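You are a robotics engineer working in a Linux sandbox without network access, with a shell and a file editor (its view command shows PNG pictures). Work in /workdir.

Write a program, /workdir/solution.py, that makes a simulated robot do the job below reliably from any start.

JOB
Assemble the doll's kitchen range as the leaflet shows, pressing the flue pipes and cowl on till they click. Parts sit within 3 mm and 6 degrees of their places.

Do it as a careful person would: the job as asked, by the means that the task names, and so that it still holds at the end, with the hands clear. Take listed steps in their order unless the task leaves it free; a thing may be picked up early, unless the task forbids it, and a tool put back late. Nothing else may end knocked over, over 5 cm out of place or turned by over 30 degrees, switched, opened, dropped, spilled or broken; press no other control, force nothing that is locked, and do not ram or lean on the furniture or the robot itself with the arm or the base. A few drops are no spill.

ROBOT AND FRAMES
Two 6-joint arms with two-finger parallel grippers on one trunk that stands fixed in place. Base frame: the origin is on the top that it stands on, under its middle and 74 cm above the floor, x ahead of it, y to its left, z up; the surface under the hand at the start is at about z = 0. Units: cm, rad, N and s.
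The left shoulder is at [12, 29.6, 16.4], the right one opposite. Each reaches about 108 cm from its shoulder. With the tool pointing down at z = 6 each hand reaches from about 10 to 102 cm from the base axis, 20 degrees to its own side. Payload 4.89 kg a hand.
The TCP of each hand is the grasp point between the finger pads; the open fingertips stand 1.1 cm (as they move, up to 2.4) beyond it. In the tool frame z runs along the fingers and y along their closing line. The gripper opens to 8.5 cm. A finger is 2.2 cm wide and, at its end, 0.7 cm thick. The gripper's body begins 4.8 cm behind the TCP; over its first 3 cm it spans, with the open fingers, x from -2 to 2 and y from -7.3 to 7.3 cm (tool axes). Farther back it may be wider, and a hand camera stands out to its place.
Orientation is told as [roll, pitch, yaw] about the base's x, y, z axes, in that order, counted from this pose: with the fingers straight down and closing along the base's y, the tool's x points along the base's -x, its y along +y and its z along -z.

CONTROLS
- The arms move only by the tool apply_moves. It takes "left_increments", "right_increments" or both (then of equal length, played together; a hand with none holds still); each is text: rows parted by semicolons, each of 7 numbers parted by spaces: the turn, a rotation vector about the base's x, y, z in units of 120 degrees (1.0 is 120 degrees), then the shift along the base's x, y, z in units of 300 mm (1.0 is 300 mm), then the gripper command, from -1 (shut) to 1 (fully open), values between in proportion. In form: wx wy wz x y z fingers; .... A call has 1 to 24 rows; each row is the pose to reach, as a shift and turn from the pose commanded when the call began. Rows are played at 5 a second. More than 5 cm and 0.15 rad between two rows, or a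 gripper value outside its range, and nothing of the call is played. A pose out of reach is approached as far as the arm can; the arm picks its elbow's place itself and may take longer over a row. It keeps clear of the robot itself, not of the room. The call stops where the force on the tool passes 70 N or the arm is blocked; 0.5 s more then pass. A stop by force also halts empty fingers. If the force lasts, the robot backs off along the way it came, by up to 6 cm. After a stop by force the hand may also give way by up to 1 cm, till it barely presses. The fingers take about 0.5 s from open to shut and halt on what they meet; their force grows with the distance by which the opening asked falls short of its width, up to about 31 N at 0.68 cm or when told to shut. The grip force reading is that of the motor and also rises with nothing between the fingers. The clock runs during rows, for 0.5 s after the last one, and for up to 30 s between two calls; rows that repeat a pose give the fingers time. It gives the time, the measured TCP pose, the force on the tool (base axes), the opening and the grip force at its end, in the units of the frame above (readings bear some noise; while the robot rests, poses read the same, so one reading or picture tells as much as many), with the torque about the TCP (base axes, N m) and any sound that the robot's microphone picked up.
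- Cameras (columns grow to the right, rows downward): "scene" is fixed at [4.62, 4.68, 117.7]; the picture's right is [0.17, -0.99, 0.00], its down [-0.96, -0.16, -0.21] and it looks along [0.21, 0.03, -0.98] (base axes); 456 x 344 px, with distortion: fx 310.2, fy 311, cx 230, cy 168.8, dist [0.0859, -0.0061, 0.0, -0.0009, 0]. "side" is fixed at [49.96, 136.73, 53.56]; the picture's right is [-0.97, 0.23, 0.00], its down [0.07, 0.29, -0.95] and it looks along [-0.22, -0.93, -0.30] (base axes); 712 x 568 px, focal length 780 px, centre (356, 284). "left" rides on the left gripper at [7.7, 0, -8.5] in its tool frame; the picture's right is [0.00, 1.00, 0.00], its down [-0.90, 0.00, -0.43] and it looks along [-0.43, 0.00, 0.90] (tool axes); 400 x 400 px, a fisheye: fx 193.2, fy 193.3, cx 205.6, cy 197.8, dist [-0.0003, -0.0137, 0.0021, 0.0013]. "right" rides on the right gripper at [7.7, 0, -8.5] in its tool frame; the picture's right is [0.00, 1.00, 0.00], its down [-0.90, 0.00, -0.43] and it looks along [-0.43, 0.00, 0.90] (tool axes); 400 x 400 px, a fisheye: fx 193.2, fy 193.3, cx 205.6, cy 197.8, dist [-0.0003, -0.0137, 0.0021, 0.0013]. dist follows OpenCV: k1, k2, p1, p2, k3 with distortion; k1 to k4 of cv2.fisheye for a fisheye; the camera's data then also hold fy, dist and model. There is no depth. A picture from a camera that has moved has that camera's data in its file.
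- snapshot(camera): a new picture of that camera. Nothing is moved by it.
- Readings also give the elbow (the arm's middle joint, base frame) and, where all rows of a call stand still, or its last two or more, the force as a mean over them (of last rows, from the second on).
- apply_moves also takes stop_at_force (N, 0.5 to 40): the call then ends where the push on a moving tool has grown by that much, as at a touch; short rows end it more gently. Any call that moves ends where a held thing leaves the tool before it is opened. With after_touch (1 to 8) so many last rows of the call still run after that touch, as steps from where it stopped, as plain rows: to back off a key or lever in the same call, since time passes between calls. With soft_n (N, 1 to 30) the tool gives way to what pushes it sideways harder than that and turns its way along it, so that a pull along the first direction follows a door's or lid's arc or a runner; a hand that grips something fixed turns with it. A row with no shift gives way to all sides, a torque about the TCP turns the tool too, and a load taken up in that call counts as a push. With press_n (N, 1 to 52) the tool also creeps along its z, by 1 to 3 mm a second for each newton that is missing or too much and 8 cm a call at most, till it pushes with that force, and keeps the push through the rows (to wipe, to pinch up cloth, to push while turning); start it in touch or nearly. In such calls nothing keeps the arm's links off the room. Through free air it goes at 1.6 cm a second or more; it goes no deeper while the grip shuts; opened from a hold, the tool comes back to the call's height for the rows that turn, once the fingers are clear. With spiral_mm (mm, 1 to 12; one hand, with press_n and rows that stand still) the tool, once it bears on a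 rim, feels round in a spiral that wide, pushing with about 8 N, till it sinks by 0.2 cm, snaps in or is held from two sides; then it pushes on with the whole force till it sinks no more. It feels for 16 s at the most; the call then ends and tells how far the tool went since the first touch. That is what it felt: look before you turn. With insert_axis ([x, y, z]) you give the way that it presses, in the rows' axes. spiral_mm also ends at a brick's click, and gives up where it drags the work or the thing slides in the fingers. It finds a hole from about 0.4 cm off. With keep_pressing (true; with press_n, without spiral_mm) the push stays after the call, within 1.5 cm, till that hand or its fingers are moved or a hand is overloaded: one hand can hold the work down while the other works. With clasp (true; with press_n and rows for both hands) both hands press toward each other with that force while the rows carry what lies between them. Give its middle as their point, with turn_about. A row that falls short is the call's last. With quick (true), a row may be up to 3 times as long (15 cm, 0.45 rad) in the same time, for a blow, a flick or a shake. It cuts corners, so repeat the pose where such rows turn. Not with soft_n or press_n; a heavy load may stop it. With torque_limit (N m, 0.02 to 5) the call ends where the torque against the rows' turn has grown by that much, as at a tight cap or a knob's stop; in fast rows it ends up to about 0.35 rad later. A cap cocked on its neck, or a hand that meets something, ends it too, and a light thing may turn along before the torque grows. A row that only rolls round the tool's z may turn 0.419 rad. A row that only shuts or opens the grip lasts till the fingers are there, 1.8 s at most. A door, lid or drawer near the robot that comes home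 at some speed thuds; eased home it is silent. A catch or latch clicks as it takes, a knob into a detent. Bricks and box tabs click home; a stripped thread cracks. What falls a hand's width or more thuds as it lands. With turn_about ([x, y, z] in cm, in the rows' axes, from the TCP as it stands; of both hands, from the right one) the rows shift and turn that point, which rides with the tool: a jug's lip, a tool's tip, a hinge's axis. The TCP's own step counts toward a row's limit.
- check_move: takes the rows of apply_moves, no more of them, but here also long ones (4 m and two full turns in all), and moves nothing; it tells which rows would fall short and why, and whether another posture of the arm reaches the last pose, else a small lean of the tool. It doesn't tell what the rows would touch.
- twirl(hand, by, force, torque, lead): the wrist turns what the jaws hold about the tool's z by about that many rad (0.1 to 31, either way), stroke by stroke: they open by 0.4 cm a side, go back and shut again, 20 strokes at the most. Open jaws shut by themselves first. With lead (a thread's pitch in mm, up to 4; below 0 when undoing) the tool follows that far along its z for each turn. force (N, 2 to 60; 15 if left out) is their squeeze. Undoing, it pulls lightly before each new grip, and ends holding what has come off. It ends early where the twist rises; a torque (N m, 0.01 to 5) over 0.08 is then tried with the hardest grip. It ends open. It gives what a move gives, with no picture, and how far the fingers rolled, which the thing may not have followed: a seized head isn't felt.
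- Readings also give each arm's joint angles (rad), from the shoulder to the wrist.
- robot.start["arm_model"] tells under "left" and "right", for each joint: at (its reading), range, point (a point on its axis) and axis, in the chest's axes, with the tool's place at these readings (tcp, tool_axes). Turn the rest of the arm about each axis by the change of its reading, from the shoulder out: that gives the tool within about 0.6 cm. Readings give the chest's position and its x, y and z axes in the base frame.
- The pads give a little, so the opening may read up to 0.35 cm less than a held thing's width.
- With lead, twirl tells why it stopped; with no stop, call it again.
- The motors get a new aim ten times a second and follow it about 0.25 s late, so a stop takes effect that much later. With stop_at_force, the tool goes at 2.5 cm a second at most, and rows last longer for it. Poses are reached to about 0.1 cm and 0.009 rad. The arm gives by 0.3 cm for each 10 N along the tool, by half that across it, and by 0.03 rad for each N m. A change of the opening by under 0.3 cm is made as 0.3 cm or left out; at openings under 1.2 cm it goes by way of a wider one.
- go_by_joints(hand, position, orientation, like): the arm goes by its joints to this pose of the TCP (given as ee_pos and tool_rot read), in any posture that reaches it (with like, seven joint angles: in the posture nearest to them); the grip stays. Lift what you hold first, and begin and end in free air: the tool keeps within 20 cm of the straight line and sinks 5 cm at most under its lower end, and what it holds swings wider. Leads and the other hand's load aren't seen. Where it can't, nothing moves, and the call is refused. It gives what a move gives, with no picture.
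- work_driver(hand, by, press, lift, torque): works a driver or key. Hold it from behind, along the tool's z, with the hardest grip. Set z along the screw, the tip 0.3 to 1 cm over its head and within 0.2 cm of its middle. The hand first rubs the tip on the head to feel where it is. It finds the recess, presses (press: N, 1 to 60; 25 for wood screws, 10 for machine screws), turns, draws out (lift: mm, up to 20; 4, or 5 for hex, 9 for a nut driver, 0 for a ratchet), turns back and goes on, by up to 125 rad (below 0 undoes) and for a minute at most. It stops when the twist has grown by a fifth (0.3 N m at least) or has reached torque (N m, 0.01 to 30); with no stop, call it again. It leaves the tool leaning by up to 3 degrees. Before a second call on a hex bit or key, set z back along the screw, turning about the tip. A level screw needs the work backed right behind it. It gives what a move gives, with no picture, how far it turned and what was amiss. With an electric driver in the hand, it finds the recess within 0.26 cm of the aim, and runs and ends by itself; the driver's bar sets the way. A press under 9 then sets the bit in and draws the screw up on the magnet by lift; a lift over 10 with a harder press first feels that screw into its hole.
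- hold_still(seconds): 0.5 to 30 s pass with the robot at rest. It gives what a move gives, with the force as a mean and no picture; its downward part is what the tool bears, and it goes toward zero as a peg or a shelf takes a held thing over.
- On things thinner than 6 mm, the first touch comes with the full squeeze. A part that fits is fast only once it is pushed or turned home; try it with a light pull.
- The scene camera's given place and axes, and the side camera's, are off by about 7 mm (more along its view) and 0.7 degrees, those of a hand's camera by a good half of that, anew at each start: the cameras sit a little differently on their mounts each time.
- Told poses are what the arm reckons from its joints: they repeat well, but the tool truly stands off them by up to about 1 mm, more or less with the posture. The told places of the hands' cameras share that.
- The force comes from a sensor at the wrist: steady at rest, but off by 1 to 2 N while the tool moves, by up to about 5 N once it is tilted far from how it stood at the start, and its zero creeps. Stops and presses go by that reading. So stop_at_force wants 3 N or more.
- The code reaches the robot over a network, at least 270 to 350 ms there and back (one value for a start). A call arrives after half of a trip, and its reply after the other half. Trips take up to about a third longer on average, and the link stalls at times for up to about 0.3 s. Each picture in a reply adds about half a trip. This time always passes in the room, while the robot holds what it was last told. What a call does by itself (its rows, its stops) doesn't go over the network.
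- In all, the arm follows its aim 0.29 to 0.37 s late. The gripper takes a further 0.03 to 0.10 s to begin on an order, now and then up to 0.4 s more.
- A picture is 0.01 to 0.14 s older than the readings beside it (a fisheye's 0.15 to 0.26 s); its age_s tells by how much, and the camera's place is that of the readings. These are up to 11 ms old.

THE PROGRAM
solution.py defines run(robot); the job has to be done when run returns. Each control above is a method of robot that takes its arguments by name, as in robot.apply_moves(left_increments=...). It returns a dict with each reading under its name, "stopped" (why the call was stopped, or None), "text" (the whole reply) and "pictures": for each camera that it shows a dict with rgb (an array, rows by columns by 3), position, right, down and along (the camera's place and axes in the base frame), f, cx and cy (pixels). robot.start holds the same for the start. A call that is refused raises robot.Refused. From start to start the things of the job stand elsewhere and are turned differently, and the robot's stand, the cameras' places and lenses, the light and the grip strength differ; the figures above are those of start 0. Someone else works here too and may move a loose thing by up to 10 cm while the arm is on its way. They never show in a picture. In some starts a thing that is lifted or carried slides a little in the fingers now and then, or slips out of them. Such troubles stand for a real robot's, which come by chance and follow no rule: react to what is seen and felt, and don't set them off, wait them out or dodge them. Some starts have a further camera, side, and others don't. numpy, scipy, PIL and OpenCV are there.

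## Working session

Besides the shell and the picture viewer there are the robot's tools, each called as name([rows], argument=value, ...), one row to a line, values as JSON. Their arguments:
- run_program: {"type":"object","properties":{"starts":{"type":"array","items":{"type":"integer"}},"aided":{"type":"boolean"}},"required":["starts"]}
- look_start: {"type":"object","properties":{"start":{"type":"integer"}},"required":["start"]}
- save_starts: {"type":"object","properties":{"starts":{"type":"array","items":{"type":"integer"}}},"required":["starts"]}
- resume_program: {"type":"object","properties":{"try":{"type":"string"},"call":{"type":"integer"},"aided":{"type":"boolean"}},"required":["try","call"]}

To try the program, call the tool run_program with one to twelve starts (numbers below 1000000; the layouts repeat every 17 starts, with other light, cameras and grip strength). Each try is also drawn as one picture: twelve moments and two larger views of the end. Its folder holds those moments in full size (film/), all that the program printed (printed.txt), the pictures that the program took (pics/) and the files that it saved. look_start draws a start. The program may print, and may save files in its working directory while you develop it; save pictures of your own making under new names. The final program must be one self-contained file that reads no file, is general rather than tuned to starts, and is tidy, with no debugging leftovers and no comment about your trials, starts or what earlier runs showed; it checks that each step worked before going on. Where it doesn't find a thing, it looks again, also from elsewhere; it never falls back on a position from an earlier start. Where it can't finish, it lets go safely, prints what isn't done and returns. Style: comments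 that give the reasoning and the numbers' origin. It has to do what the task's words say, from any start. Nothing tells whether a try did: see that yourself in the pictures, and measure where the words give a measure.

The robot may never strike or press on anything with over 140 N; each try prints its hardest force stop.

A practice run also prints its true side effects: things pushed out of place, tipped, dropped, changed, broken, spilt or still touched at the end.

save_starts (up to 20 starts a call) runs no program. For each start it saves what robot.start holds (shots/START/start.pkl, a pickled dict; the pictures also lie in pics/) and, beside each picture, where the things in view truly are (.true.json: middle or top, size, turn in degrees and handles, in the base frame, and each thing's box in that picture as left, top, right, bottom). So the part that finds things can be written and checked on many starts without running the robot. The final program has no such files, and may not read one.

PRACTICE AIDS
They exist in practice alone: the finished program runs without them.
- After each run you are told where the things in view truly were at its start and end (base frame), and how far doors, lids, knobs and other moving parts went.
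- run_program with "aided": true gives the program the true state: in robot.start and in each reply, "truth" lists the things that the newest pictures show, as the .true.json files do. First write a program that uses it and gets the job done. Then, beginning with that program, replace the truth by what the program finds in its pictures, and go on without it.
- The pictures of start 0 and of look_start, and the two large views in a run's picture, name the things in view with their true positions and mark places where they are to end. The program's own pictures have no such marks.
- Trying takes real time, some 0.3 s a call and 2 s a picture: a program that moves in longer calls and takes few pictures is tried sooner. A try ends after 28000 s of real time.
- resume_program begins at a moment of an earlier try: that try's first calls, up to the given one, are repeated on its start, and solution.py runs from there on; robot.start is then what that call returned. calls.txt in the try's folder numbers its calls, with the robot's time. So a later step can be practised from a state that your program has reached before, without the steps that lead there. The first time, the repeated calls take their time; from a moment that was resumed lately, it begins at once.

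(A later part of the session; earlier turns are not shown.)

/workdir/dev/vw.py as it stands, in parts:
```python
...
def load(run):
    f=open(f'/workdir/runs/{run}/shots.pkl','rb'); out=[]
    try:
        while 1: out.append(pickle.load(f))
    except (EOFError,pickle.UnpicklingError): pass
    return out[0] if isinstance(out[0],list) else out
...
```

```bash
cd /workdir && cat src/80_job.py; cat dev/log.py
```

```text
# --------------------------------------------------------------------------
# The job.
# --------------------------------------------------------------------------

# Views from 25 cm show about 20 cm of the table clearly; these cover it between the arms' feet and the leaflet.
CELLS = {"left": ((42, 40), (42, 20), (26, 20), (26, 40), (16, 54), (6, 24), (10, 2)),
         "right": ((42, 0), (42, -20), (42, -40), (26, -40), (26, -20), (6, -22), (26, 0))}
# Until they are found, the range, the leaflet and a door in a holder may be anywhere in these.
UNKNOWN = [(Shape([Box((14, 42), (-60, 75), (0, 10), "paper"),
                   Box((0, 20), (-60, 75), (0, 34), "paper", pose([49, 0, 0], about(Y, 36)))], step=20), np.eye(4))]
TALL_HOLDERS = [Shape([Box(*zip(holder.low, holder.high + 4.6 * Z), "cream")], step=1) for holder in HOLDERS]
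LIKELY = 0.33  # the merit of a part that is seen from near by; other things stay under it


def difference(part, a, b):
    """Distance and angle between two poses of a part, but for the turns that make no difference to it."""
    distance = np.linalg.norm(apply(a, part.shape.centre) - apply(b, part.shape.centre))
    if part.order == ROUND:
        return distance, angle(a[:3, 2], b[:3, 2])
    return distance, min(gap(a @ spin, b)[1] for spin in part.turns)


class Job:
    def __init__(self, robot):
        self.world, self.parts = World(), kit()
        self.arms = [Arm(robot, "left"), Arm(robot, "right")]  # the one that is out comes first
        self.arms[0].other, self.arms[1].other = self.arms[::-1]
        self.surveyed = False

    # ---- Getting about

    def obstacles(self):
        if self.world.range is None:
            return self.world.things() + UNKNOWN
        return self.world.things() + [(shape, self.world.range) for shape in TALL_HOLDERS if not self.surveyed]

    def travel(self, arm, target):
        rows = find_way(arm, target, self.obstacles())
        if rows is None:
            raise Trouble(f"no free way was found for the {arm.name} arm")
        arm.play(rows)

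    def use(self, arm):
        """One arm works at a time, and the other waits out of its way."""
        if gap(arm.other.aim, arm.other.parked)[0] > 1:
            self.travel(arm.other, arm.other.parked)
        self.arms = [arm, arm.other]

    def look(self, arms, point, distance, toward=Z):
        """A picture of a point by the first arm that can take one, as a list."""
        for arm in arms:
            for tool in itertools.islice(viewpoints(arm, np.array(point, float), distance, unit(toward), self.obstacles()), 4):
                rows = find_way(arm, tool, self.obstacles())
                if rows:
                    self.use(arm)
                    arm.play(rows)
                    return [Picture(arm)]
        return []

    def widen(self, arm):
        """Open jaws hide the least of a picture."""
        if arm.opening < WIDE and is_clear(self.obstacles(), hand_shape(8.5), arm.aim, 0.5):
            arm.set_jaws(WIDE)

    # ---- Finding things

    def scan(self, arm):
        return [picture for x, y in CELLS[arm.name] for picture in self.look([arm], (x, y, 1), 25)]

    def calibrate(self, arm):
        """The cameras sit up to 1 cm off their told places. Five views of the range show by how much."""
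        world = self.world
        pictures = [picture for toward in ((0, 0, 1), (-0.7, 0.2, 1), (0, 0.8, 1), (0.7, -0.2, 1), (0, -0.8, 1))
                    for picture in self.look([arm], apply(world.range, 7 * Z), 16, toward)]
        world.range, found = fit(RANGE, world.range, leeway((1, 1, 0.05), (0.1, 0.1, 2)), pictures, [],
                                 (12, 10, 8, 6, 5, 4, 3, 2, 2), arm)
        note("calibrated", arm.name, found, len(pictures), world.range[:3, 3])
        if found < 0.45:
            raise Trouble("the range's edges were not made out")

    def get_bearings(self):
        left, right = sorted(self.arms, key=lambda arm: arm.name)
        self.use(left)
        pictures = self.scan(left)
        self.world.range = find_range(pictures, self.world)
        if self.world.range is None:
            raise Trouble("the range was not found")
        self.calibrate(left)
        self.calibrate(right)
        identify(self.parts, pictures + self.scan(right), self.world)
        self.surveyed = True

    def make_out(self, part, pictures):
        """The merit and pose of a part, if it is about where it is thought to be."""
        world, guess = self.world, self.world.loose[part]
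        if world.holder_of(part, guess):
            return in_holder(part, guess, pictures, world, -0.2)
        score, at = recognise(part, apply(guess, part.shape.centre), pictures, world)
        if score < LIKELY and not is_clear([(RANGE, world.range)], part.shape, guess, 0.2):
            at, score = fit(part.plain.shape, guess, leeway(0.15, 3), pictures, world.things(part.shape))
            score -= 0.15  # edges alone agree more easily than edges and paints
        return (score, None) if at is None else (score, spun(part, at, pictures))

    def search(self, part, point):
        """Looks about a point, then over the whole table, for a part that isn't where it was."""
        world = self.world
        world.loose.pop(part, None)
        if point is not None:
            identify([part], self.look(self.arms, point, 24) + self.look(self.arms, point, 24, (0.5, 0.3, 1)), world)
        note("search near", part.name, part in world.loose)
        if part not in world.loose:
            pictures = [picture for arm in list(self.arms) for picture in self.scan(arm)]
            world.loose = {p: at for p, at in world.loose.items() if world.holder_of(p, at)}
            identify([p for p in self.parts if p not in world.fitted and p not in world.loose], pictures, world)
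        if part not in world.loose:
            raise Trouble(f"the {part.name} was not found")

    def inspect(self, part):
        """Looks at a part from near by until two results agree. Tells whether it is there."""
        world, pictures = self.world, []
        for bearing in (20, 140, 260):
            before = world.loose[part]
            pictures += self.look(self.arms, apply(before, part.shape.centre), 17, about(Z, bearing) @ about(Y, 25) @ Z)
            score, at = self.make_out(part, pictures)
            note("inspect", part.name, score, at is not None and difference(part, at, before))
            if score < LIKELY:
                return False
            world.loose[part] = at
            distance, degrees = difference(part, at, before)
            if distance < 0.5 and degrees < 10 and len(pictures) > bool(part.wires):
                break
        return True

    def refit_range(self, pictures, load=()):
        """The board can slide, and the arm's error changes with its posture."""
        world = self.world
        things = [(part.shape, world.range @ at) for part, at in world.fitted.items()] + list(load)
        at, found = fit(RANGE, world.range, leeway((0.12, 0.12, 0.04), (0.1, 0.1, 0.4)), pictures, things)
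        if found < 0.55:
            wide = fit(RANGE, world.range, leeway((1, 1, 0.04), (0.1, 0.1, 3)), pictures, things, (14, 10, 8, 6, 4, 3, 2, 2))
            at, found = wide if wide[1] > found + 0.1 else (at, found)
        note("range", found, twist(world.range, at, RANGE.centre))
        if found > 0.35:
            world.range = at

    def locate(self, host, picture, load):
        """The range's frame as the thing that takes a part gives it: a holder, a fitted part or the
        range itself. Seen in one picture with the held part, the arm's own error drops out."""
        world = self.world
        if host not in HOLDERS:
            self.refit_range([picture], load)
        if host is None:
            return world.range
        if host in HOLDERS:
            shape, guess, seat, known = host, world.range, np.eye(4), leeway((0.2, 0.2, 0.03), (0.1, 0.1, 0.4))
        else:
            shape, guess, seat = host.plain.shape, world.range @ world.fitted[host], pose(host.seat)
            known = leeway((0.07, 0.07, 0.02), (0.1, 0.1, 0.4))
        at, found = fit(shape, guess, known, [picture], world.things(shape, getattr(host, "shape", None)) + load)
        note("host", found, twist(guess, at, shape.centre))
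        return (at if found > 0.4 else guess) @ inverse(seat)

    def measure_load(self, move):
        """The pads fix a part across their faces; along them it may have slid or swung. One picture
        hardly shows a shift along the view, so that is believed only where the part fits much better."""
        arm, pinch = move.arm, move.grasp.pinch
        if arm.width < max(0.12, pinch.width - 0.6):
            raise Trouble("the part has slipped out")
        picture, (part, held) = Picture(arm), arm.load
        shape, guess, axes = part.plain.shape, arm.tool @ held, arm.tool[:3, :3]
        pivot, down = apply(guess, pinch.point), -way_back(arm.tool)
        lever = pivot - apply(guess, shape.centre)
        at, found = fit(shape, guess, leeway((0.04, 0.02, 0.04), (0.3, 1, 0.3), axes, lever), [picture], [], (3, 2, 2))
        falling = leeway((0.06, 0.02, 0.4), (0.3, 6, 0.3), np.column_stack([cross(axes[:, 1], down), axes[:, 1], down]), lever)
        slides = [(0, 0)] + list(itertools.product((0.3, 0.7, 1.1), (-24, -12, 0, 12, 24)) if found < 0.5 else ())
        slid, better = max((fit(shape, shifted(turned(guess, about(axes[:, 1], degrees), pivot), drop * down), falling,
                                [picture], [], (6, 4, 3, 2, 2)) for drop, degrees in slides), key=lambda result: result[1])
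        note("load", found, twist(guess, at, shape.centre), better, twist(guess, slid, shape.centre), "SLID" * (better > found + 0.12))
        arm.load = part, inverse(arm.tool) @ (slid if better > found + 0.12 else at)
        return picture

    # ---- Handling parts

    def take(self, move):
        arm, grasp, world = move.arm, move.grasp, self.world
        part, pinch, start = grasp.part, grasp.pinch, world.range @ move.start
        back = way_back(start @ grasp.tool)
        hover = shifted(start @ grasp.tool, HOVER * back)
        self.use(arm)
        if not is_clear(self.obstacles(), hand_shape(8.5), hover, 1.0):
            arm.set_jaws(pinch.width + pinch.room)
        self.travel(arm, hover)
        picture, shape = Picture(arm), part.plain.shape
        at, found = fit(shape, start, leeway((0.15, 0.15, 0.04), (0.7, 0.7, 3)), [picture], world.things(part.shape))
        score = merit(part, at, found, [picture], world)
        note("hover", found, score, twist(start, at, shape.centre))
        if found < 0.3 or score < 0.2 and found < 0.5:
            raise Trouble(f"the {part.name} is no longer there")
        world.loose[part], tool = at, at @ grasp.tool
        arm.opening = pinch.width + pinch.room
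        arm.line(shifted(tool, 3.4 * back))
        arm.home_in(shifted(tool, 2.8 * back), -0.6 * back)
        touched = arm.feel(-back, 2.8, 5)
        note("down", touched, twist(tool, arm.tool, np.zeros(3)), arm.force)
        if (arm.tool[:3, 3] - tool[:3, 3]) @ back > 0.25:
            raise Trouble(f"the fingers met something on their way to the {part.name}")
        if touched:
            arm.line(shifted(arm.aim, 0.08 * back))
        arm.set_jaws(0)
        note("shut", arm.width, pinch.width, arm.force)
        if not -0.4 < arm.width - pinch.width < 0.35 or arm.width < 0.12:
            raise Trouble(f"the {part.name} was not gripped")
        # Shutting has centred the part and turned its faces to the pads.
        slip = twist(np.eye(4), inverse(arm.tool) @ tool, np.zeros(3)) * (1, 0, 1, 0, 1, 0)
        arm.load = part, twisted(np.eye(4), slip, np.zeros(3)) @ inverse(grasp.tool)
        move.start = inverse(world.range) @ world.loose.pop(part)
        arm.line(shifted(arm.aim, HOVER * Z), 0.8)
        self.measure_load(move)

    def let_go(self, move):
        arm = move.arm
        arm.set_jaws(move.grasp.opening())
        arm.load = None
        arm.line(shifted(arm.aim, 1.5 * way_back(arm.aim)), 0.3)
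        arm.line(shifted(arm.aim, (HOVER - 1.5) * way_back(arm.aim)))

    def ease_in(self, move, place, host, way, travel, plays, is_in):
        """Brings the held part to a pose in the range's frame, along a straight way. Where it meets
        a rim, it is drawn back and tried a little to the side. Tells how far it stays from the pose."""
        arm, part, world = move.arm, move.grasp.part, self.world
        out, level = world.range[:3, :3] @ way, not way[2]
        sideways = world.range[:3, :3] @ np.column_stack([Z if level else X, Y])
        before = (travel + (0.6 if level else 1.5)) * out
        self.travel(arm, shifted(world.range @ place @ inverse(arm.load[1]), before + 0.1 * Z))
        for offset in probes(plays):
            picture = self.measure_load(move)
            frame = self.locate(host, picture, [(part.plain.shape, arm.tool @ arm.load[1])])
            # A part that slides in level is carried in the middle of its headroom.
            goal = shifted(frame @ place @ inverse(arm.load[1]), sideways @ offset + 0.11 * Z * level)
            arm.home_in(shifted(goal, (travel + 0.2) * out), -0.4 * out)
            entry = twist(shifted(goal, (travel + 0.2) * out), arm.tool, np.zeros(3))
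            touched = arm.feel(-out, travel + 0.2 + (0 if level else 0.1), 3.5, (0.7, 0.6))
            left = (arm.tool[:3, 3] - goal[:3, 3]) @ out
            note("probe", offset, touched, left, entry, twist(goal, arm.tool, np.zeros(3)), arm.force, arm.width)
            if is_in(left):
                return left
            arm.line(shifted(arm.aim, before - left * out), 0.6)
        raise Trouble(f"the {part.name} did not go in")

    def set_down(self, move, place):
        arm, part, world = move.arm, move.grasp.part, self.world
        holder = world.holder_of(part, world.range @ place)
        if holder:
            self.ease_in(move, place, holder, Z, SLOT_DEPTH, (0.06, 1), lambda left: left < 0.6)
        else:
            self.travel(arm, shifted(world.range @ place @ inverse(arm.load[1]), HOVER * Z))
            self.measure_load(move)
            arm.line(shifted(world.range @ place @ inverse(arm.load[1]), 1.0 * Z))
            touched = arm.feel(-Z, 1.15, 3, (0, 1))
            note("set down", touched, twist(world.range @ place, arm.tool @ arm.load[1], part.shape.centre))
        world.loose[part] = world.range @ place
        self.let_go(move)
        self.widen(arm)

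    def insert(self, move):
        part, pinch = move.grasp.part, move.grasp.pinch
        host, travel = next((p for p in self.parts if p.name == part.host), None), part.travel - pinch.short

        def is_in(left):
            """A pipe stops at its catch. A door or the pan is guided after 1.2 cm, and can be pushed from there."""
            return left < (0.7 if part.clicks else 0.2) or part.push and travel - left > 1.2

        left = self.ease_in(move, move.end, host, np.array(part.out), travel, (part.play, part.play), is_in)
        clicked = part.clicks and self.press(move.arm)
        self.world.fitted[part] = pose(part.seat)
        self.let_go(move)
        if not clicked if part.clicks else part.push and left + pinch.short > 0.15:
            self.push_home(part)

    def press(self, arm):
        """Pushes down till it clicks; the arm gives 0.3 cm for each 10 N."""
        start, rest = arm.tool, arm.force
        for _ in range(8):
            arm.line(shifted(arm.aim, -0.25 * Z), 0.125)
            note("press", arm.tool[2, 3] - start[2, 3], arm.force - rest, sound(arm), arm.width)
            if "click" in arm.text or arm.force[2] - rest[2] > 33:
                break
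        clicked = "click" in arm.text
        arm.line(arm.tool)
        return clicked

    def push_home(self, part):
        """Pushes a part the rest of its way with the shut fingertips."""
        world = self.world
        out, lead = world.range[:3, :3] @ part.out, part.travel - 0.8 if not part.clicks else 1.0
        tips = np.add(part.seat, part.push) + self.offset(part)
        for arm, roll in itertools.product(self.arms, (0, 180, 90, 270, 45, 135, 225, 315)[:8 if part.out[2] else 2]):
            tool = world.range @ pose(tips + finger_tip(0) * Z, about(Z, roll) @ DOWN)
            start = shifted(tool, lead * out)
            if all(can_stand(arm, end, 0, self.obstacles()) for end in (tool, start)) and is_clear(self.obstacles(), hand_shape(0.0), start, 0.3):
                break
        else:
            raise Trouble(f"the {part.name} can't be reached")
        self.use(arm)
        arm.set_jaws(0)
        world.fitted[part] = shifted(pose(part.seat), (lead - 0.5) * np.array(part.out))
        self.travel(arm, start)
        world.fitted[part] = pose(part.seat)
        touched = arm.feel(-out, lead + 0.3, 4, (0, 1.0))
        note("push", touched, (arm.tool[:3, 3] - tool[:3, 3]) @ out, arm.force)
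        if part.clicks:
            self.press(arm)
        arm.line(shifted(arm.aim, 1.0 * out))
        arm.line(shifted(arm.aim, 3 * Z))

    def offset(self, part):
        """How far a part's host sits from its own seat."""
        host = next((p for p in self.world.fitted if p.name == part.host), None)
        return np.zeros(3) if host is None else apply(self.world.fitted[host], np.subtract(part.seat, host.seat)) - part.seat

    def check(self, part):
        """Where a part sits in the range, by two looks."""
        world, shape = self.world, part.plain.shape
        self.widen(self.arms[0])
        point = apply(world.range, np.add(part.seat, part.shape.centre))
        pictures = [p for toward in ((-0.8, 0.4, 1), (-0.25, -0.4, 1)) for p in self.look(self.arms, point, 15, world.range[:3, :3] @ toward)]
        self.refit_range(pictures)
        seat, things = world.range @ pose(part.seat + self.offset(part)), world.things(part.shape)
        at, found = fit(shape, seat, leeway((0.12, 0.12, 0.03), (0.2, 0.2, 2)), pictures, things)
        free, better = fit(shape, seat, leeway(0.3, 6), pictures, things, (6, 4, 3, 2, 2))
        note("check", part.name, found, twist(seat, at, shape.centre), better, twist(seat, spun(part, free, pictures), shape.centre))
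        if found > 0.4:
            world.fitted[part] = inverse(world.range) @ at

    def recover(self, part, move):
        """Puts a part that is still held back where it was taken, or else clears the hand."""
        arm, world = self.arms[0], self.world
        if arm.load and arm.width > 0.12:
            self.set_down(move, move.start)
            return
        if arm.load:
            world.loose[part] = world.laid(part.shape, np.eye(3), apply(arm.tool @ arm.load[1], part.shape.centre))
        arm.load = None
        arm.set_jaws(min(WIDE, max(1.3, arm.width + GAPE)) if arm.opening == 0 else arm.opening)
        arm.line(shifted(arm.aim, HOVER * way_back(arm.aim)))
        self.widen(arm)

    def fit_part(self, part):
        world, shunned, move = self.world, [], None
        for _ in range(8):
            try:
                if part not in world.loose:
                    self.search(part, None)
                if not self.inspect(part):
                    self.search(part, apply(world.loose[part], part.shape.centre))
                    continue
                move = plan_move(part, world, self.arms, shunned)
                note("move", part.name, move.arm.name, move.final, move.grasp.pinch.point, move.grasp.cost,
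                     angle((move.start @ move.grasp.tool)[:3, 2], -Z), angle((move.end @ move.grasp.tool)[:3, 2], -Z))
                shunned.append(move.grasp)
                self.take(move)
                if move.final:
                    self.insert(move)
                    self.check(part)
                    return True
                self.set_down(move, move.end)
            except Trouble as trouble:
                note("trouble", str(trouble))
                if part in world.fitted:
                    return True
                self.recover(part, move)
        return False


def probes(plays):
    """Offsets to the side, the nearest first, so close that one of them finds an opening with this much play."""
    grid = np.array(list(itertools.product(range(-4, 5), repeat=2))) * plays * 1.3
    return sorted(grid[np.abs(grid).max(axis=1) < 0.42], key=lambda offset: np.hypot(offset[0], 1.1 * offset[1]))[:13]


def run(robot):
    job = Job(robot)
    job.get_bearings()
    for part in job.parts:
        if not job.fit_part(part):
            print(f"The {part.name} is not fitted.")
    job.use(job.arms[1])

# ---- development only
import pickle,time,re,traceback
_S=dict(job=None,shots=[],truth={},t=0)
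def _f(v):
    if isinstance(v,(bool,np.bool_,str)) or v is None: return str(v)
    if isinstance(v,np.ndarray) and v.shape==(6,): return '[%.2f %.2f %.2f|%.1f %.1f %.1f]'%(*v[:3],*np.degrees(v[3:]))
    if isinstance(v,(tuple,list,np.ndarray)): return '('+' '.join(_f(x) for x in v)+')'
    return '%.2f'%v if isinstance(v,(float,np.floating)) else str(v)
def note(*a): print('%4d p%d c%d'%(_S['t'],len(_S['shots'])-1,_S.get('calls',0)),' '.join(_f(v) for v in a),flush=True,file=_L)
_L=open('log.txt','w'); _T=open('trace.txt','w')
def trace(m): print(_S['t'],_f(m),file=_T,flush=True)
def sound(arm): return ';'.join(l for l in arm.text.split('\n') if re.search('sound|click|heard|thud',l))
class _Robot:
    def __init__(s,r): s.r=r; s.start=r.start; s.Refused=r.Refused
    def apply_moves(s,**k):
        r=s.r.apply_moves(**k); _S['t']=r['time']; _S['calls']=_S.get('calls',0)+1
        l=[l for l in r['text'].split('\n') if re.search('sound|click|heard|thud',l)]
        if l: note('SOUND',l)
        if 'out of reach' in r['text']: note('SHORT',[l for l in r['text'].split('\n') if 'out of reach' in l])
        if r['stopped'] and 'force on the tool changed' not in r['stopped']: note('STOP',r['stopped'])
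        return r
    def snapshot(s,camera):
        r=s.r.snapshot(camera=camera); _S['last']=r; _S['calls']=_S.get('calls',0)+1
        for t in r.get('truth') or []: _S['truth'][t['name']]=t
        return r
_P=open('shots.pkl','wb')
_init=Picture.__init__
def _picture(self,arm):
    _init(self,arm); j=_S['job']; w=j.world; d=dict(_S['last']['pictures'][arm.name]); d['png']=cv2.imencode('.png',d.pop('rgb'))[1]
    d.update(tag=traceback.extract_stack()[-2].name+'<'+'<'.join(f.name for f in traceback.extract_stack()[-3:-6:-1]),hand=arm.name,tool=arm.tool,width=arm.width,truth=dict(_S['truth']),mount=arm.mount,range=w.range,
             loose={p.name:a for p,a in w.loose.items()},fitted={p.name:a for p,a in w.fitted.items()},load=arm.load and (arm.load[0].name,arm.load[1]))
    _S['shots'].append(d); pickle.dump(d,_P); _P.flush()
    N={'grate':'fire grate','coal':'glowing coal heap','fire door':'fire door panel','oven door':'oven door panel','hob':'hob plate','cover':'hotplate cover','pot':'stew pot','lid':'stew pot lid','kettle':'tiny kettle','long pipe':'long flue pipe','brass pipe':'brass flue pipe','cowl':'flue cowl'}
    now={t['name']:t for t in _S['last'].get('truth') or []}
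    if arm.load and N.get(arm.load[0].name,arm.load[0].name) in now:
        p=arm.load[0]; t=now[N.get(p.name,p.name)]; at=arm.tool@arm.load[1]
        note('   TRUTH held',np.array(t['centre'])-apply(at,p.shape.centre),'tool',(np.array(t['centre'])-apply(at,p.shape.centre))@arm.tool[:3,:3],'tilt',t['tilt'],int(round(angle(at[:3,2],Z))))
    if 'check' in d['tag'] and w.fitted and 'check' in _S['shots'][-2]['tag']:
        p=list(w.fitted)[-1]; t=now.get(N.get(p.name,p.name))
        if t: note('   TRUTH seat',np.array(t['centre'])-apply(w.range,np.add(p.seat,p.shape.centre)),'yaw',t['yaw'],'tilt',t['tilt'])
Picture.__init__=_picture
_jinit=Job.__init__
def _job(self,robot): _jinit(self,robot); _S['job']=self
Job.__init__=_job
_run=run
def run(robot):
    try: _run(_Robot(robot))
    except Exception: print(traceback.format_exc()[-600:]); note(traceback.format_exc())
    finally: note('end; cpu',time.process_time())
```

```bash
cd /workdir && cat dev/off.py dev/t_plan.py dev/mock.py dev/lay.py dev/t_rests.py dev/part.py dev/build.sh py; ls runs | tr '\n' ' '; ls dev/loose
```

```text
# offline helpers: rebuild Picture objects from saved shots
import pickle,glob,time,sys,os
DEBUG=False
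def trace(*a): pass
def note(*a):
    if DEBUG: print(*a)
for f in sorted(glob.glob('/workdir/src/*.py')): exec(compile(open(f).read(),f,'exec'))
from vw import load,sheet
from lay import SH
np.set_printoptions(suppress=True,linewidth=220,precision=3)
RUNS=[d[14:] for d in sorted(glob.glob('/workdir/runs/00[89]_*'))]
NAME={'fire grate':'grate','glowing coal heap':'coal','loaf tin':'loaf tin','ash pan':'ash pan','fire door panel':'fire door','oven door panel':'oven door','hob plate':'hob','hotplate cover':'cover','stew pot':'pot','stew pot lid':'lid','tiny kettle':'kettle','long flue pipe':'long pipe','brass flue pipe':'brass pipe','flue cowl':'cowl'}
class Fake:
    def __init__(s): s.start=pickle.load(open('/workdir/shots/0/start.pkl','rb'))
    def snapshot(s,camera): return dict(pictures={camera:s.d})
def arms():
    r=Fake(); L,R=Arm(r,'left'),Arm(r,'right'); L.other,R.other=R,L; return dict(left=L,right=R)
def pic(A,d):
    a=A[d['hand']]; a.robot.d=d; a.tool=d['tool']; a.width=d['width']; a.other.tool=a.other.parked; p=Picture(a); p.d=d; return p
def pics(run,A,tags):
    return [pic(A,d) for d in load(run) if d['tag'].split(':')[0] in tags]
def draw(p,shape,at,things=(),size=300,gam=.7,pad=10,box=None):
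    P,st,strong=p.outline(shape,at,list(things)); uv=p.pixels(P); al=p.pixels(apply(at,shape.skin))
    lo,hi=(al.min(0)-pad,al.max(0)+pad) if box is None else np.array(box,float); c=(lo+hi)/2; z=size/(hi-lo).max()
    M=np.array([[z,0,size/2-z*c[0]],[0,z,size/2-z*c[1]]])
    im=cv2.warpAffine((255*(p.d['rgb']/255.)**gam).astype(np.uint8),M,(size,size),flags=cv2.INTER_CUBIC)
    for q,s in zip(uv@M[:,:2].T+M[:,2],strong): cv2.circle(im,(int(q[0]*4),int(q[1]*4)),3,(255,0,0) if s else (255,255,0),-1,cv2.LINE_AA,2)
    return im
K=kit(); PARTS={p.name:p for p in K}; TRUE={v:k for k,v in NAME.items()}
def shot(run,i,A=None,cache={}):
    if run not in cache: cache[run]=load(run)
    d=cache[run][i]; A=A or arms()
    if 'rgb' not in d: d['rgb']=cv2.imdecode(d['png'],1)
    A[d['hand']].mount=d['mount']; p=pic(A,d); W=World(); W.range=d['range']
    W.loose={PARTS[n]:a for n,a in d['loose'].items()}; W.fitted={PARTS[n]:a for n,a in d['fitted'].items()}
    p.W=W; p.load=d['load'] and (PARTS[d['load'][0]],d['tool']@d['load'][1]); return p
exec(open('dev/off.py').read())
cal=pickle.load(open('dev/cal.pkl','rb')); K=kit()
only=[a for a in sys.argv[1:] if not a.isdigit()]; nums=[a for a in sys.argv[1:] if a.isdigit()]
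for run in [r for r in RUNS if r[9:] in nums or not nums]:
    A=arms(); W=World(); W.range=cal[run,'at']; L=pickle.load(open(f'dev/loose/loose{run[9:]}.pkl','rb')); W.loose={p:L[p.name] for p in K}
    for a in A.values(): a.aim=a.parked
    order=[A['left'],A['right']]; o=[]
    for p in K:
        t=time.process_time(); s=p.name[:6]+':'
        while not only or p.name in only:
            try: m=plan_move(p,W,order)
            except Trouble as e: s+='!!NONE'; break
            order=[m.arm,m.arm.other]; g=m.grasp
            s+='%s%d/%d/%d c%.1f%s'%(m.arm.name[0].upper(),[x is g.pinch for x in p.pinches].index(True),angle((m.start@g.tool)[:3,2],-Z),angle((m.end@g.tool)[:3,2],-Z),g.cost,'' if m.final else ' >> ')
            W.loose[p]=W.range@m.end
            if m.final: break
        dt=time.process_time()-t
        if not only or p.name in only: o.append(s+(' (%ds)'%dt if dt>5 else ''))
        del W.loose[p]; W.fitted[p]=pose(p.seat)
    print('L%d'%(int(run[9:][0:][len('start'):] if run[9:].startswith('start') else run[9:])%17),' | '.join(o),flush=True)
# kinematic stand-in for the robot: no physics, no pictures
import pickle,numpy as np,sys
from scipy.spatial.transform import Rotation as Ro
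from lay import truth
class Mock:
    class Refused(Exception): pass
    def __init__(s,i):
        s.start=pickle.load(open(f'/workdir/shots/{i}/start.pkl','rb')); s.start['truth']=list(truth(i).values()); s.r={k:v for k,v in s.start.items() if k!='pictures'}; s.t=0; s.calls=0; s.pics=0
    def apply_moves(s,**k):
        s.calls+=1
        for h in('left','right'):
            if h+'_increments' in k:
                rows=np.array([[float(v) for v in r.split()] for r in k[h+'_increments'].split(';')]); assert len(rows)<=24
                P=np.vstack([np.zeros(3),rows[:,3:6]*30]); Rr=Ro.from_rotvec(np.vstack([np.zeros(3),rows[:,:3]*np.radians(120)]))
                assert np.linalg.norm(np.diff(P,axis=0),axis=1).max()<=5,P
                assert (Rr[1:]*Rr[:-1].inv()).magnitude().max()<=.15
                s.r[h+'_ee_pos']=list(np.array(s.r[h+'_ee_pos'])+P[-1]); s.r[h+'_tool_rot']=list((Rr[-1]*Ro.from_euler('xyz',s.r[h+'_tool_rot'])).as_euler('xyz'))
                s.r[h+'_width']=4.26*(rows[-1,6]+1); s.t+=1.1+.2*len(rows)
        return dict(s.r)
    def snapshot(s,camera): s.t+=.5; s.pics+=1; return dict(pictures=s.start['pictures'],text='',stopped=None)
import json,numpy as np,cv2,glob
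def truth(i):
    T={}
    for f in sorted(glob.glob(f'/workdir/shots/{i}/pics/*.true.json')):
        for t in json.load(open(f))['things']: T[t['name']]=t
    return T
SH={'fire grate':'grate','glowing coal heap':'coal','loaf tin':'tin','ash pan':'pan','fire door panel':'fdoor','oven door panel':'odoor','hob plate':'hob','hotplate cover':'cover','stew pot':'pot','stew pot lid':'lid','tiny kettle':'kettle','long flue pipe':'long','brass flue pipe':'brass','flue cowl':'cowl'}
if __name__=='__main__':
    for n,s in []:
        print(s)
        print('  '+' | '.join('%d:%.0f,%.0f%s'%(i,t[n]['centre'][0],t[n]['centre'][1],(' t%d'%t[n]['tilt'] if t[n]['tilt']>2 and s not in('long','brass') else '')) if n in t else '%d:?'%i for i in range(17) for t in [truth(i)]))

    ims=[]
    for i in range(17):
        im=np.full((200,330,3),255,np.uint8); s=3.
        def P(x,y): return (int(165-y*s),int(175-x*s))
        T=truth(i); yb=T['oven door panel']['centre'][1]-25
        cv2.rectangle(im,P(17.5,yb-39),P(49.5,yb+39),(180,200,220),-1); cv2.rectangle(im,P(19,yb-9),P(29.5,yb+9),(60,100,60),-1)
        for c,r in(((6,42),7.5),((6,-42),7.5),((0,0),5.5)): cv2.circle(im,P(*c),int(r*s),(120,120,120),-1)
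        for n,k in SH.items():
            if n in T:
                t=T[n]; sz=t['size'][:2] if t['tilt']<60 else [t['size'][0],t['size'][2]]
                b=cv2.boxPoints(((t['centre'][0],t['centre'][1]),sz,t['yaw'])); cv2.fillPoly(im,[np.array([P(*p) for p in b])],(0,0,220))
                cv2.putText(im,k[:3],P(t['centre'][0]+2,t['centre'][1]+3),0,.33,(0,0,0),1,cv2.LINE_AA)
        cv2.putText(im,str(i),(5,15),0,.5,(0,0,0),1); ims.append(im[...,::-1])
    from vw import sheet; sheet(ims,4,'/tmp/a.png')
# routes from every rest, in free space
exec(open('dev/off.py').read())
for i,p in enumerate(K):
  if sys.argv[1:] and p.name not in sys.argv[1:]: continue
  for rest in rests(p.plain):
    A=arms(); W=World(); W.range=pose([25.2,2,.9]); W.fitted={q:pose(q.seat) for q in K[:i]}
    for a in A.values(): a.aim=a.parked
    W.loose={p:W.laid(p.shape,about(Z,37)@rest,np.array([37.,-9,2]))}; order=list(A.values()); s=''; t=time.process_time()
    for _ in range(5):
        try: m=plan_move(p,W,order)
        except Trouble as e: s+='!!NONE'; break
        g=m.grasp; s+='%s%d/%d/%d c%.1f%s'%(m.arm.name[0].upper(),[x is g.pinch for x in p.pinches].index(True),angle((m.start@g.tool)[:3,2],-Z),angle((m.end@g.tool)[:3,2],-Z),g.cost,'' if m.final else ' >> ')
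        W.loose[p]=W.range@m.end
        if m.final: break
    print(p.name,'down',(-rest[2]).round(2),s,'%ds'%(time.process_time()-t),flush=True)
# part.py run name [starts]: one compact line per move for a part
import sys,glob,re
run,name=int(sys.argv[1]),sys.argv[2]
for f in sorted(glob.glob('/workdir/runs/%03d_start*/log.txt'%run)):
    s=f.split('start')[1].split('/')[0]
    if len(sys.argv)>3 and s not in sys.argv[3:]: continue
    cur=None; out=[]
    for l in open(f):
        m=re.match(r' *(\d+) p(\d+) c(\d+) +(.*)',l)
        if not m: continue
        t,p,c,r=m.groups()
        k=re.match(r'(inspect|move) ([a-z ]+?) (\d|-|left|right)',r)
        if k: cur=k.group(2)
        if cur!=name: continue
        if r.startswith('move'): out.append('\n  %s p%s c%s '%(t,p,c)+re.sub(r'(\d\.\d)\d',r'\1',r[6+len(name):]))
        elif r.startswith('shut'): out.append('w'+r.split()[1])
        elif r.startswith('probe'): k=re.match(r'probe \((\S+) (\S+)\) (\w+) (\S+)',r); out.append(k.group(4))
        elif r.startswith('trouble'): out.append('!p%s '%p+re.sub(r'stopped in row \d+ \(\w+ hand\): ','',r[8:])[:26])
        elif r.startswith('TRUTH seat'): out.append('SEAT'+r[10:])
        elif r.startswith('check'): out.append('chk'+r[6+len(name):].split('[')[0])
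        elif r.startswith('SOUND'): out.append(r[13:-1])
        elif 'SLID' in r: out.append('SLID(p%s)'%p)
        elif r.startswith('inspect') and float(r[9+len(name):].split()[0])<.33: out.append('insp?p'+p)
        elif r.startswith('set down'): out.append('down')
        elif r.startswith('push'): out.append(' '.join(r.split()[:3]))
    txt=' '.join(out).split('\n'); n=int(__import__('os').environ.get('N',5))
    print(s+':'+'\n'.join(txt[:n+1])+(' ...%d more'%(len(txt)-n-1) if len(txt)>n+1 else ''))
#!/bin/sh
# usage: build.sh [extra files]: concatenates src/*.py (+ extras) into solution.py
cd /workdir; cat src/*.py "$@" > solution.py; python3 -m py_compile solution.py
#!/bin/sh
export OMP_NUM_THREADS=1 OPENBLAS_NUM_THREADS=1
PYTHONPATH=$PYTHONPATH:/workdir/dev OMP_NUM_THREADS=1 OPENBLAS_NUM_THREADS=1 exec python3 "$@"
002_start0 003_start0 004_start0 005_start0 006_start0 007_start0 008_start2 008_start23 008_start7 008_start9 009_start18 009_start20 009_start22 009_start25 009_start27 009_start29 009_start30 009_start31 009_start34 009_start38 009_start45 009_start49 010_start0 010_start10 010_start5 011_start0 011_start10 011_start5 012_start51 012_start52 012_start54 012_start55 012_start58 012_start59 012_start60 012_start61 012_start62 012_start64 012_start66 012_start67 013_start0 013_start12 013_start4 013_start8 014_start0 014_start4 015_start12 016_start12 loose18.pkl
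loose2.pkl
loose20.pkl
loose22.pkl
loose23.pkl
loose25.pkl
loose27.pkl
loose29.pkl
loose30.pkl
loose31.pkl
loose34.pkl
loose38.pkl
loose45.pkl
loose49.pkl
loose7.pkl
loose9.pkl
```

```bash
cd /workdir && cat dev/e5.py dev/show.py dev/brief.sh; python3 - <<'E'
import json,glob
for i in range(17):
    t=json.load(open(f'shots/{i}/pics/000_scene.true.json')) if glob.glob(f'shots/{i}/pics/000_scene.true.json') else None
    if i==0: print(json.dumps(t)[:1500])
E
```

```text
import os,sys
sys.path.insert(0,'/workdir/dev')
def note(*a): pass
def trace(*a): pass
def run(robot):
    from lay import truth
    n=int(os.getcwd().split('start')[1]); T=truth(n%17); j=Job(robot); W=j.world
    W.range=pose([25.2,T['oven door panel']['centre'][1]-25,.9]); L,R=j.arms
    def down(p,tip,w,roll): return pose([p[0],p[1],tip+finger_tip(w)],about(Z,roll)@DOWN)
    def goto(arm,t): j.use(arm); j.travel(arm,t)
    def pinch(arm,p,z0,h,w,roll,lift=False):
        t=down(p,z0+h,w,roll); arm.opening=w+1.6; arm.line(shifted(t,2*Z)); arm.home_in(shifted(t,1*Z),-.6*Z); touched=arm.feel(-Z,1,5); f=arm.force; z=arm.tool[2,3]
        arm.set_jaws(0); print('h',h,'roll',roll,'touched',touched,'tip %.2f'%(arm.tool[2,3]-finger_tip(arm.width)-z0),'width',arm.width,'dF',(arm.force-f).round(1))
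        if lift:
            try:
                arm.line(shifted(arm.aim,2*Z),.5); print('  lifted',arm.width); robot.snapshot(camera=arm.name); arm.feel(-Z,2,3)
            except Trouble as e: print('  ',e)
        arm.set_jaws(w+1.6); arm.line(shifted(arm.aim,2*Z))
    def find(name):
        t=T[name]
        for _ in range(2):
            p=t['centre']; A=next(A for A in (L,R) if all(can_stand(A,down(p,h,3.2,r),WIDE,W.fixed()) and A.self_clearance(A.balls(down(p,h,3.2,r),WIDE))>2 for h in (1,9) for r in (0,40,t['yaw'] if 'kettle' in name else 0)))
            goto(A,down(p,9,3.2,0)); t=next(x for x in robot.snapshot(camera=A.name)['truth'] if x['name']==name)
        return A,t['centre'],t
    def now(A,name): return next(x for x in robot.snapshot(camera=A.name)['truth'] if x['name']==name)
    def drag(name,d,mode,off=0):
        A,p,t=find(name); A.set_jaws(0); top=t['foot_top_z'][1]; roll=0
        if off: roll=t['yaw']-90; p=np.array(p)+off*about(Z,roll)@Y; roll=(roll+90)%180-90
        j.travel(A,down(p,top+1.2,0,roll)); f0=A.force; touched=A.feel(-Z,3,3,(0,3)); z=A.tool[2,3]-finger_tip(0); a=A.tool[:3,3]
        if mode=='rows':
            A.line(shifted(A.tool,-.15*Z)); f=A.force-f0; A.line(shifted(A.aim,np.array([*d,0])),.25)
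        else:
            f=A.force-f0; A.line(shifted(A.aim,np.array([*d,0])),.25,press_n=4); A.aim=A.tool
        g=A.force-f0; b=A.tool[:3,3]; A.line(shifted(A.aim,5*Z)); A.set_jaws(8); u=now(A,name); T[name]=u
        print(name,mode,'tip z %.2f top %.1f'%(z,top),'F',f.round(1),g.round(1),'hand',(b-a).round(2),'part',(np.array(u['centre'])-t['centre']).round(2),t['yaw'],u['yaw'],t['tilt'],u['tilt'],flush=True)
    for name,d,off in (('glowing coal heap',(1,0),0),('fire door panel',(0,2),.7),('tiny kettle',(2,0),0),('long flue pipe',(0,2),0),('flue cowl',(2,0),0)):
        try: drag(name,np.array(d),'rows',off); drag(name,-np.array(d),'press',off)
        except Exception as e: print(name,repr(e))
# show.py run:index[:part] ... -> /tmp/a.png, crops with the believed pose drawn
exec(open('dev/off.py').read())
ims=[]; size=int(os.environ.get('S',300)); cols=int(os.environ.get('C',4))
for a in sys.argv[1:]:
    r,i,*n=a.split(':'); r=[d[14:] for d in glob.glob('/workdir/runs/%03d_start%s'%tuple([int(r.split('/')[0]),r.split('/')[1]]))][0]
    for j in i.split(','):
        p=shot(r,int(j)); W=p.W
        if n and n[0]=='all': ims.append(cv2.resize((255*(p.d['rgb']/255.)**.7).astype(np.uint8),(size,size),interpolation=cv2.INTER_CUBIC)); continue
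        part=PARTS[n[0]] if n else p.load[0]
        at=p.load[1] if p.load and p.load[0] is part else W.loose[part] if part in W.loose else W.range@W.fitted.get(part,pose(part.seat))
        im=draw(p,part.shape,at,W.things(part.shape),size=size,pad=int(os.environ.get('P',20))); cv2.putText(im,j,(3,14),0,.5,(0,255,0),1); ims.append(im)
        t=p.d['truth'].get(TRUE[part.name]); print(r,j,p.d['tag'],t and (t['centre'],t['yaw'],t['tilt']))
sheet(ims,cols,'/tmp/a.png')
#!/bin/bash
# brief.sh run/start [from] [to] : compact log
f=$(ls runs/$(printf %03d ${1%/*})_start${1#*/}/log.txt)
awk -v a=${2:-0} -v b=${3:-99999} '$1>=a && $1<=b' $f | grep -Ev "${X:-TRUTH held|c[0-9]+ (load|range|host|hover|down|calibrated) }" | sed -E 's/\[[^]]*\]//g' | cut -c1-${W:-110}
{"time_s": 0.0, "things": [{"name": "fire grate", "centre": [18.4, 20.5, 1.6], "size": [4.2, 4.2, 1.3], "yaw": 178.0, "tilt": 0, "foot_top_z": [0.9, 2.2], "box": [187, 185, 201, 198]}, {"name": "glowing coal heap", "centre": [22.4, 37.9, 1.8], "size": [3.2, 3.2, 1.7], "yaw": -165.0, "tilt": 0, "foot_top_z": [0.9, 2.6], "box": [150, 169, 155, 178]}, {"name": "loaf tin", "centre": [2.7, 26.9, 1.1], "size": [4.1, 2.3, 2.1], "yaw": 163.0, "tilt": 0, "foot_top_z": [0.0, 2.1], "box": [163, 224, 174, 237]}, {"name": "ash pan", "centre": [28.0, 25.9, 1.8], "size": [3.4, 6.8, 1.8], "yaw": 50.0, "tilt": 0, "foot_top_z": [0.9, 2.7], "box": [175, 158, 192, 174]}, {"name": "fire door panel", "centre": [38.3, 39.8, 1.3], "size": [4.3, 1.3, 3.8], "yaw": -114.0, "tilt": 90, "foot_top_z": [0.0, 2.6], "box": [147, 127, 160, 139]}, {"name": "oven door panel", "centre": [37.0, 32.0, 3.7], "size": [6.9, 1.3, 5.6], "yaw": -90.0, "tilt": 0, "foot_top_z": [0.9, 6.5], "box": [162, 133, 182, 140]}, {"name": "hob plate", "centre": [39.1, 19.5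, 1.9], "size": [13.2, 5.8, 2.0], "yaw": -90.0, "tilt": 0, "foot_top_z": [0.9, 2.9], "box": [188, 130, 224, 150]}, {"name": "hotplate cover", "centre": [10.4, -16.1, 1.1], "size": [3.1, 3.1, 2.2], "yaw": 139.0, "tilt": 0, "foot_top_z": [0.0, 2.2], "box": [283, 225, 292, 234]}, {"name": "stew pot", "centre": [23.2, -30.3, 2.2], "size": [3.1, 3.1, 2.6], "yaw": 165.0, "tilt": 0, "foot_top_z": [0.9, 3.5], "box": [326, 195, 336, 206]}, {"name": "stew pot lid", "centre":
```

```bash
cd /workdir && N=3 ./py dev/part.py 12 "fire door" | cut -c1-220; echo; N=2 ./py dev/part.py 12 "long pipe" | cut -c1-220;  echo; N=2 ./py dev/part.py 12 "coal" | cut -c1-220
```

```text
51:
  641 p71 c312 right False (0 -1.5 1.8) 0.0 27.0 45.0 w3.75 SLID(p73) 1.05 1.05 1.06 1.04 1.09 1.05 1.08 1.10 1.05 !p82 the fire door did not go i down 
  790 p84 c397 right False (0 -1.5 1.8) 0.3 27.0 45.0 w3.75 SLID(p86) 0.93 0.95 0.98 0.94 1.00 1.04 1.05 1.07 1.06 !p95 the fire door did not go i down 
  940 p97 c482 right False (0 -1.5 1.8) 0.6 42.0 30.0 w3.75 SLID(p100) 1.75 1.78 1.78 1.75 0.60 1.78 0.60  ...4 more
52:
  432 p54 c202 right False (0 -1.5 1.8) 0.3 27.0 45.0 w3.74 1.27 1.23 1.24 1.23 1.21 1.24 1.21 1.22 1.25 !p65 the fire door did not go i down 
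  574 p67 c287 right False (0 -1.5 1.8) 0.0 24.9 45.0 w3.74 1.24 1.25 1.26 1.26 1.23 1.26 1.26 1.28 1.26 !p78 the fire door did not go i down 
  714 p80 c372 right False (0 -1.5 1.8) 0.6 25.2 45.0 w3.74 1.23 1.23 1.24 1.23 1.26 1.26 1.26 1.28 1.24 !p91 the fire door did not go i down  ...2 more
54:
  571 p63 c255 right False (0 -1.5 1.8) 1.3 41.0 30.0 w3.75 SLID(p65) 1.01 1.01 1.04 1.05 1.05 1.07 1.07 1.11 1.11 !p74 the fire door did not go i down 
  727 p76 c342 right False (0 -1.5 1.8) 0.6 41.0 30.0 w3.75 SLID(p78) 0.99 1.00 1.01 1.01 1.03 1.01 1.03 1.05 1.02 !p87 the fire door did not go i down 
  883 p89 c429 right False (0 -1.5 1.8) 0.6 41.1 30.0 w3.75 1.20 1.19 1.17 SLID(p95) 1.13 1.13 1.14 1.12 1.11 1.11 !p100 the fire door did not go i down  ...1 more
55:
58:
  603 p68 c244 left False (0 -1.5 1.8) 0.3 40.6 30.0 w3.76 SLID(p70) 1.17 1.22 1.17 1.20 1.22 1.19 1.20 0.16 insp?p79 !p95 the fire door was not foun !p109 the fire door was not foun !p123 the fire door was not foun insp
59:
  661 p72 c305 right False (0 -1.5 1.8) 0.3 42.0 30.0 w3.76 SLID(p74) 1.44 1.46 1.44 1.44 1.49 1.44 1.45 0.26 insp?p83 !p100 no grasp was found for the insp?p102 insp?p106 insp?p113 insp?p116
60:
  581 p68 c259 left False (0 -1.5 1.8) 0.0 26.6 45.0 w3.76 1.11 1.11 1.12 1.14 1.14 1.17 1.15 1.16 1.15 !p79 the fire door did not go i down 
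  718 p81 c344 left False (0 -1.5 1.8) 0.3 26.6 45.0 w3.76 SLID(p83) 1.14 1.15 1.16 1.12 1.13 1.13 1.13 1.12 -0.02 insp?p93 insp?p96 !p112 the fire door was not foun insp?p127 insp?p144 insp?p161 !p177 the fire door was 
61:
  856 p82 c347 left False (0 -1.5 1.8) 0.3 42.4 30.0 w3.76 1.12 1.13 1.12 1.14 1.16 1.14 1.17 1.16 1.15 !p93 the fire door did not go i SLID(p94) down 
  1015 p95 c436 left False (0 -1.5 1.8) 0.3 26.1 45.0 w3.76 SLID(p97) 1.14 1.15 1.13 1.15 1.16 1.13 1.18 1.10 1.15 !p106 the fire door did not go i
62:
  490 p58 c223 left False (0 -1.5 1.8) 0.3 42.1 30.0 w3.77 SLID(p60) 1.03 1.02 1.02 1.03 1.03 1.05 1.02 1.03 1.00 !p69 the fire door did not go i down 
  652 p71 c311 left False (0 -1.5 1.8) 0.3 27.1 45.0 w3.77 1.19 1.22 1.23 1.24 1.26 1.25 1.27 1.26 1.28 !p82 the fire door did not go i down 
  793 p84 c396 left False (0 -1.5 1.8) 0.6 42.2 30.0 w3.77 SLID(p86) 1.18 1.15 1.18 1.18 1.19 1.18 1.17 1.12 -0.08  ...4 more
64:
  983 p101 c453 right False (0 -1.5 1.8) 1.3 12.4 60.0 w3.76 1.14 1.15 1.14 SLID(p107) 0.55 
  1076 p108 c500 right True (0 -0.9 3.3) 0.9 44.3 45.0 !p109 the fire door is no longer 
  1090 p110 c506 right True (0 -0.9 3.3) 0.9 43.3 45.0 w0.00 !p111 the fire door was not grip  ...5 more
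66:
  473 p62 c231 right False (0 -1.5 1.8) 0.0 26.8 45.0 w3.74 1.14 1.16 1.18 1.19 1.17 1.20 1.20 1.21 1.22 !p73 the fire door did not go i down 
  616 p75 c317 right False (0 -1.5 1.8) 0.0 26.9 45.0 w3.74 SLID(p78) 1.19 1.17 1.17 1.19 1.16 1.17 1.18 1.20 1.16 !p86 the fire door did not go i down 
  770 p88 c405 right False (0 -1.5 1.8) 0.3 41.7 30.0 w3.74 1.31 1.27 1.29 1.30 1.33 1.30 1.33 1.33 0.11 insp?p100 insp?p117 !p133 the fire door was not foun !p147 the fire door was not foun !p161 the fire door was not f
67:!p75 no grasp was found for the !p76 no grasp was found for the !p77 no grasp was found for the !p78 no grasp was found for the !p79 no grasp was found for the !p80 no grasp was found for the !p81 no grasp was found f

51:
  1240 p125 c631 right True (0 0 3.4) 1.3 44.9 45.0 w1.52 0.95 0.82 0.97 0.95 0.94 0.95 0.94 0.94 0.94 0.95 0.91 0.94 0.89 !p140 the long pipe did not go i down 
  1433 p144 c750 right True (0 0 3.4) 1.3 44.1 45.0 w1.52 0.94 0.17  snap !p148 the held thing left the to
52:
  1056 p115 c553 left True (0 0 3.4) 1.3 44.9 45.0 w1.52 0.94 0.15  snap !p119 the held thing left the to
54:
  1213 p124 c596 right True (0 0 3.4) 1.3 44.6 45.0 w1.51 0.92 0.14  snap !p128 the held thing left the to
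55:
58:
  1608 p204 c625 right True (0 0 3.4) 1.3 45.1 45.0 w1.48 0.96 0.18  thud !p208 the held thing left the to
59:
  1057 p126 c493 left True (0 0 3.4) 1.3 29.8 60.0 w1.48 0.94 0.23  snap !p130 the held thing left the to
60:
  1565 p202 c684 right True (0 0 3.4) 1.3 43.0 45.0 w1.52 0.92 0.17  snap push True -0.10 SEAT (-0.19 -0.02 0.00) yaw -103.00 tilt 0 chk 0.73 
61:
62:
  1085 p116 c549 right True (0 0 3.4) 1.3 60.3 30.0 w1.53 0.94 0.17  snap push False -0.13 SEAT (-0.27 0.15 0.03) yaw 53.00 tilt 0 chk 0.82 
64:
  1386 p134 c638 left True (0 0 3.4) 1.3 45.1 45.0 w1.49 0.93 0.16  snap !p138 the held thing left the to
66:
  1479 p184 c696 right True (0 0 1.6) 0.5 56.8 45.0 w1.52 0.04  thud push False -0.32 SEAT (4.49 0.90 -10.69) yaw 51.00 tilt 105 chk 0.17 
67:
  977 p89 c385 right False (0 0 3.4) 0.3 0.4 0.1 w1.51 down 
  1024 p93 c407 right True (0 0 2.5) 1.5 44.7 45.0 w1.51 0.82 0.09  snap !p97 the held thing left the to

51:
  311 p40 c133 right True (0 0 0.8) 1.0 0.0 25.0 w3.15 -0.13 SEAT (-0.17 0.08 0.04) yaw 81.00 tilt 0 chk 0.50 
52:
  253 p36 c112 right True (0 0 0.8) 1.0 3.0 25.0 w3.16 -0.08 SEAT (-0.24 0.24 0.05) yaw -123.00 tilt 0 chk 0.49 
54:
  255 p36 c110 right False (0 0 0.8) 1.3 32.6 30.0 w3.19 !p38 no free way was found for  down 
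  309 p40 c131 right False (0 0 0.8) 1.3 46.0 45.0 w3.16 down  ...1 more
55:
58:
  383 p46 c139 right True (0 0 0.8) 1.0 0.2 25.0 w3.19 SLID(p48) 0.23 0.15 SEAT (-0.08 0.14 0.10) yaw 160.00 tilt 0 chk 0.49 
59:
  262 p39 c117 right True (0 0 0.8) 1.0 11.0 25.0 w3.08 -0.07 SEAT (0.21 0.16 0.03) yaw 91.00 tilt 0 chk 0.47 
60:
  382 p50 c167 left True (0 0 0.8) 1.0 21.1 25.0 w3.17 -0.09 SEAT (-0.05 0.14 0.05) yaw 55.00 tilt 0 chk 0.47 
61:
  517 p53 c231 right True (0 0 0.8) 1.0 0.1 25.0 w3.16 -0.06 SEAT (-0.03 0.16 0.05) yaw -34.00 tilt 0 chk 0.40 
62:
  250 p36 c111 right False (0 0 0.8) 1.3 15.6 45.0 w3.16 down 
  311 p40 c133 right True (0 0 0.8) 1.0 0.1 25.0 w3.16 -0.03 SEAT (0.30 -0.12 0.06) yaw 170.00 tilt 0 chk 0.47 
64:
  513 p54 c226 right False (0 0 0.8) 0.6 14.8 14.8 w3.20 down 
  565 p58 c248 right True (0 0 0.8) 1.0 0.1 25.0 w3.14  thud !p60 the held thing left the to insp?p61  ...3 more
66:
  250 p38 c114 right True (0 0 0.8) 1.0 0.2 25.0 w3.16 -0.13 SEAT (-0.01 0.09 0.05) yaw 167.00 tilt 0 chk 0.45 
67:
  387 p49 c175 right True (0 0 0.8) 1.0 0.2 25.0 w3.19 SLID(p51) -0.06 SEAT (-0.17 0.09 0.08) yaw -95.00 tilt 0 chk 0.47 
```

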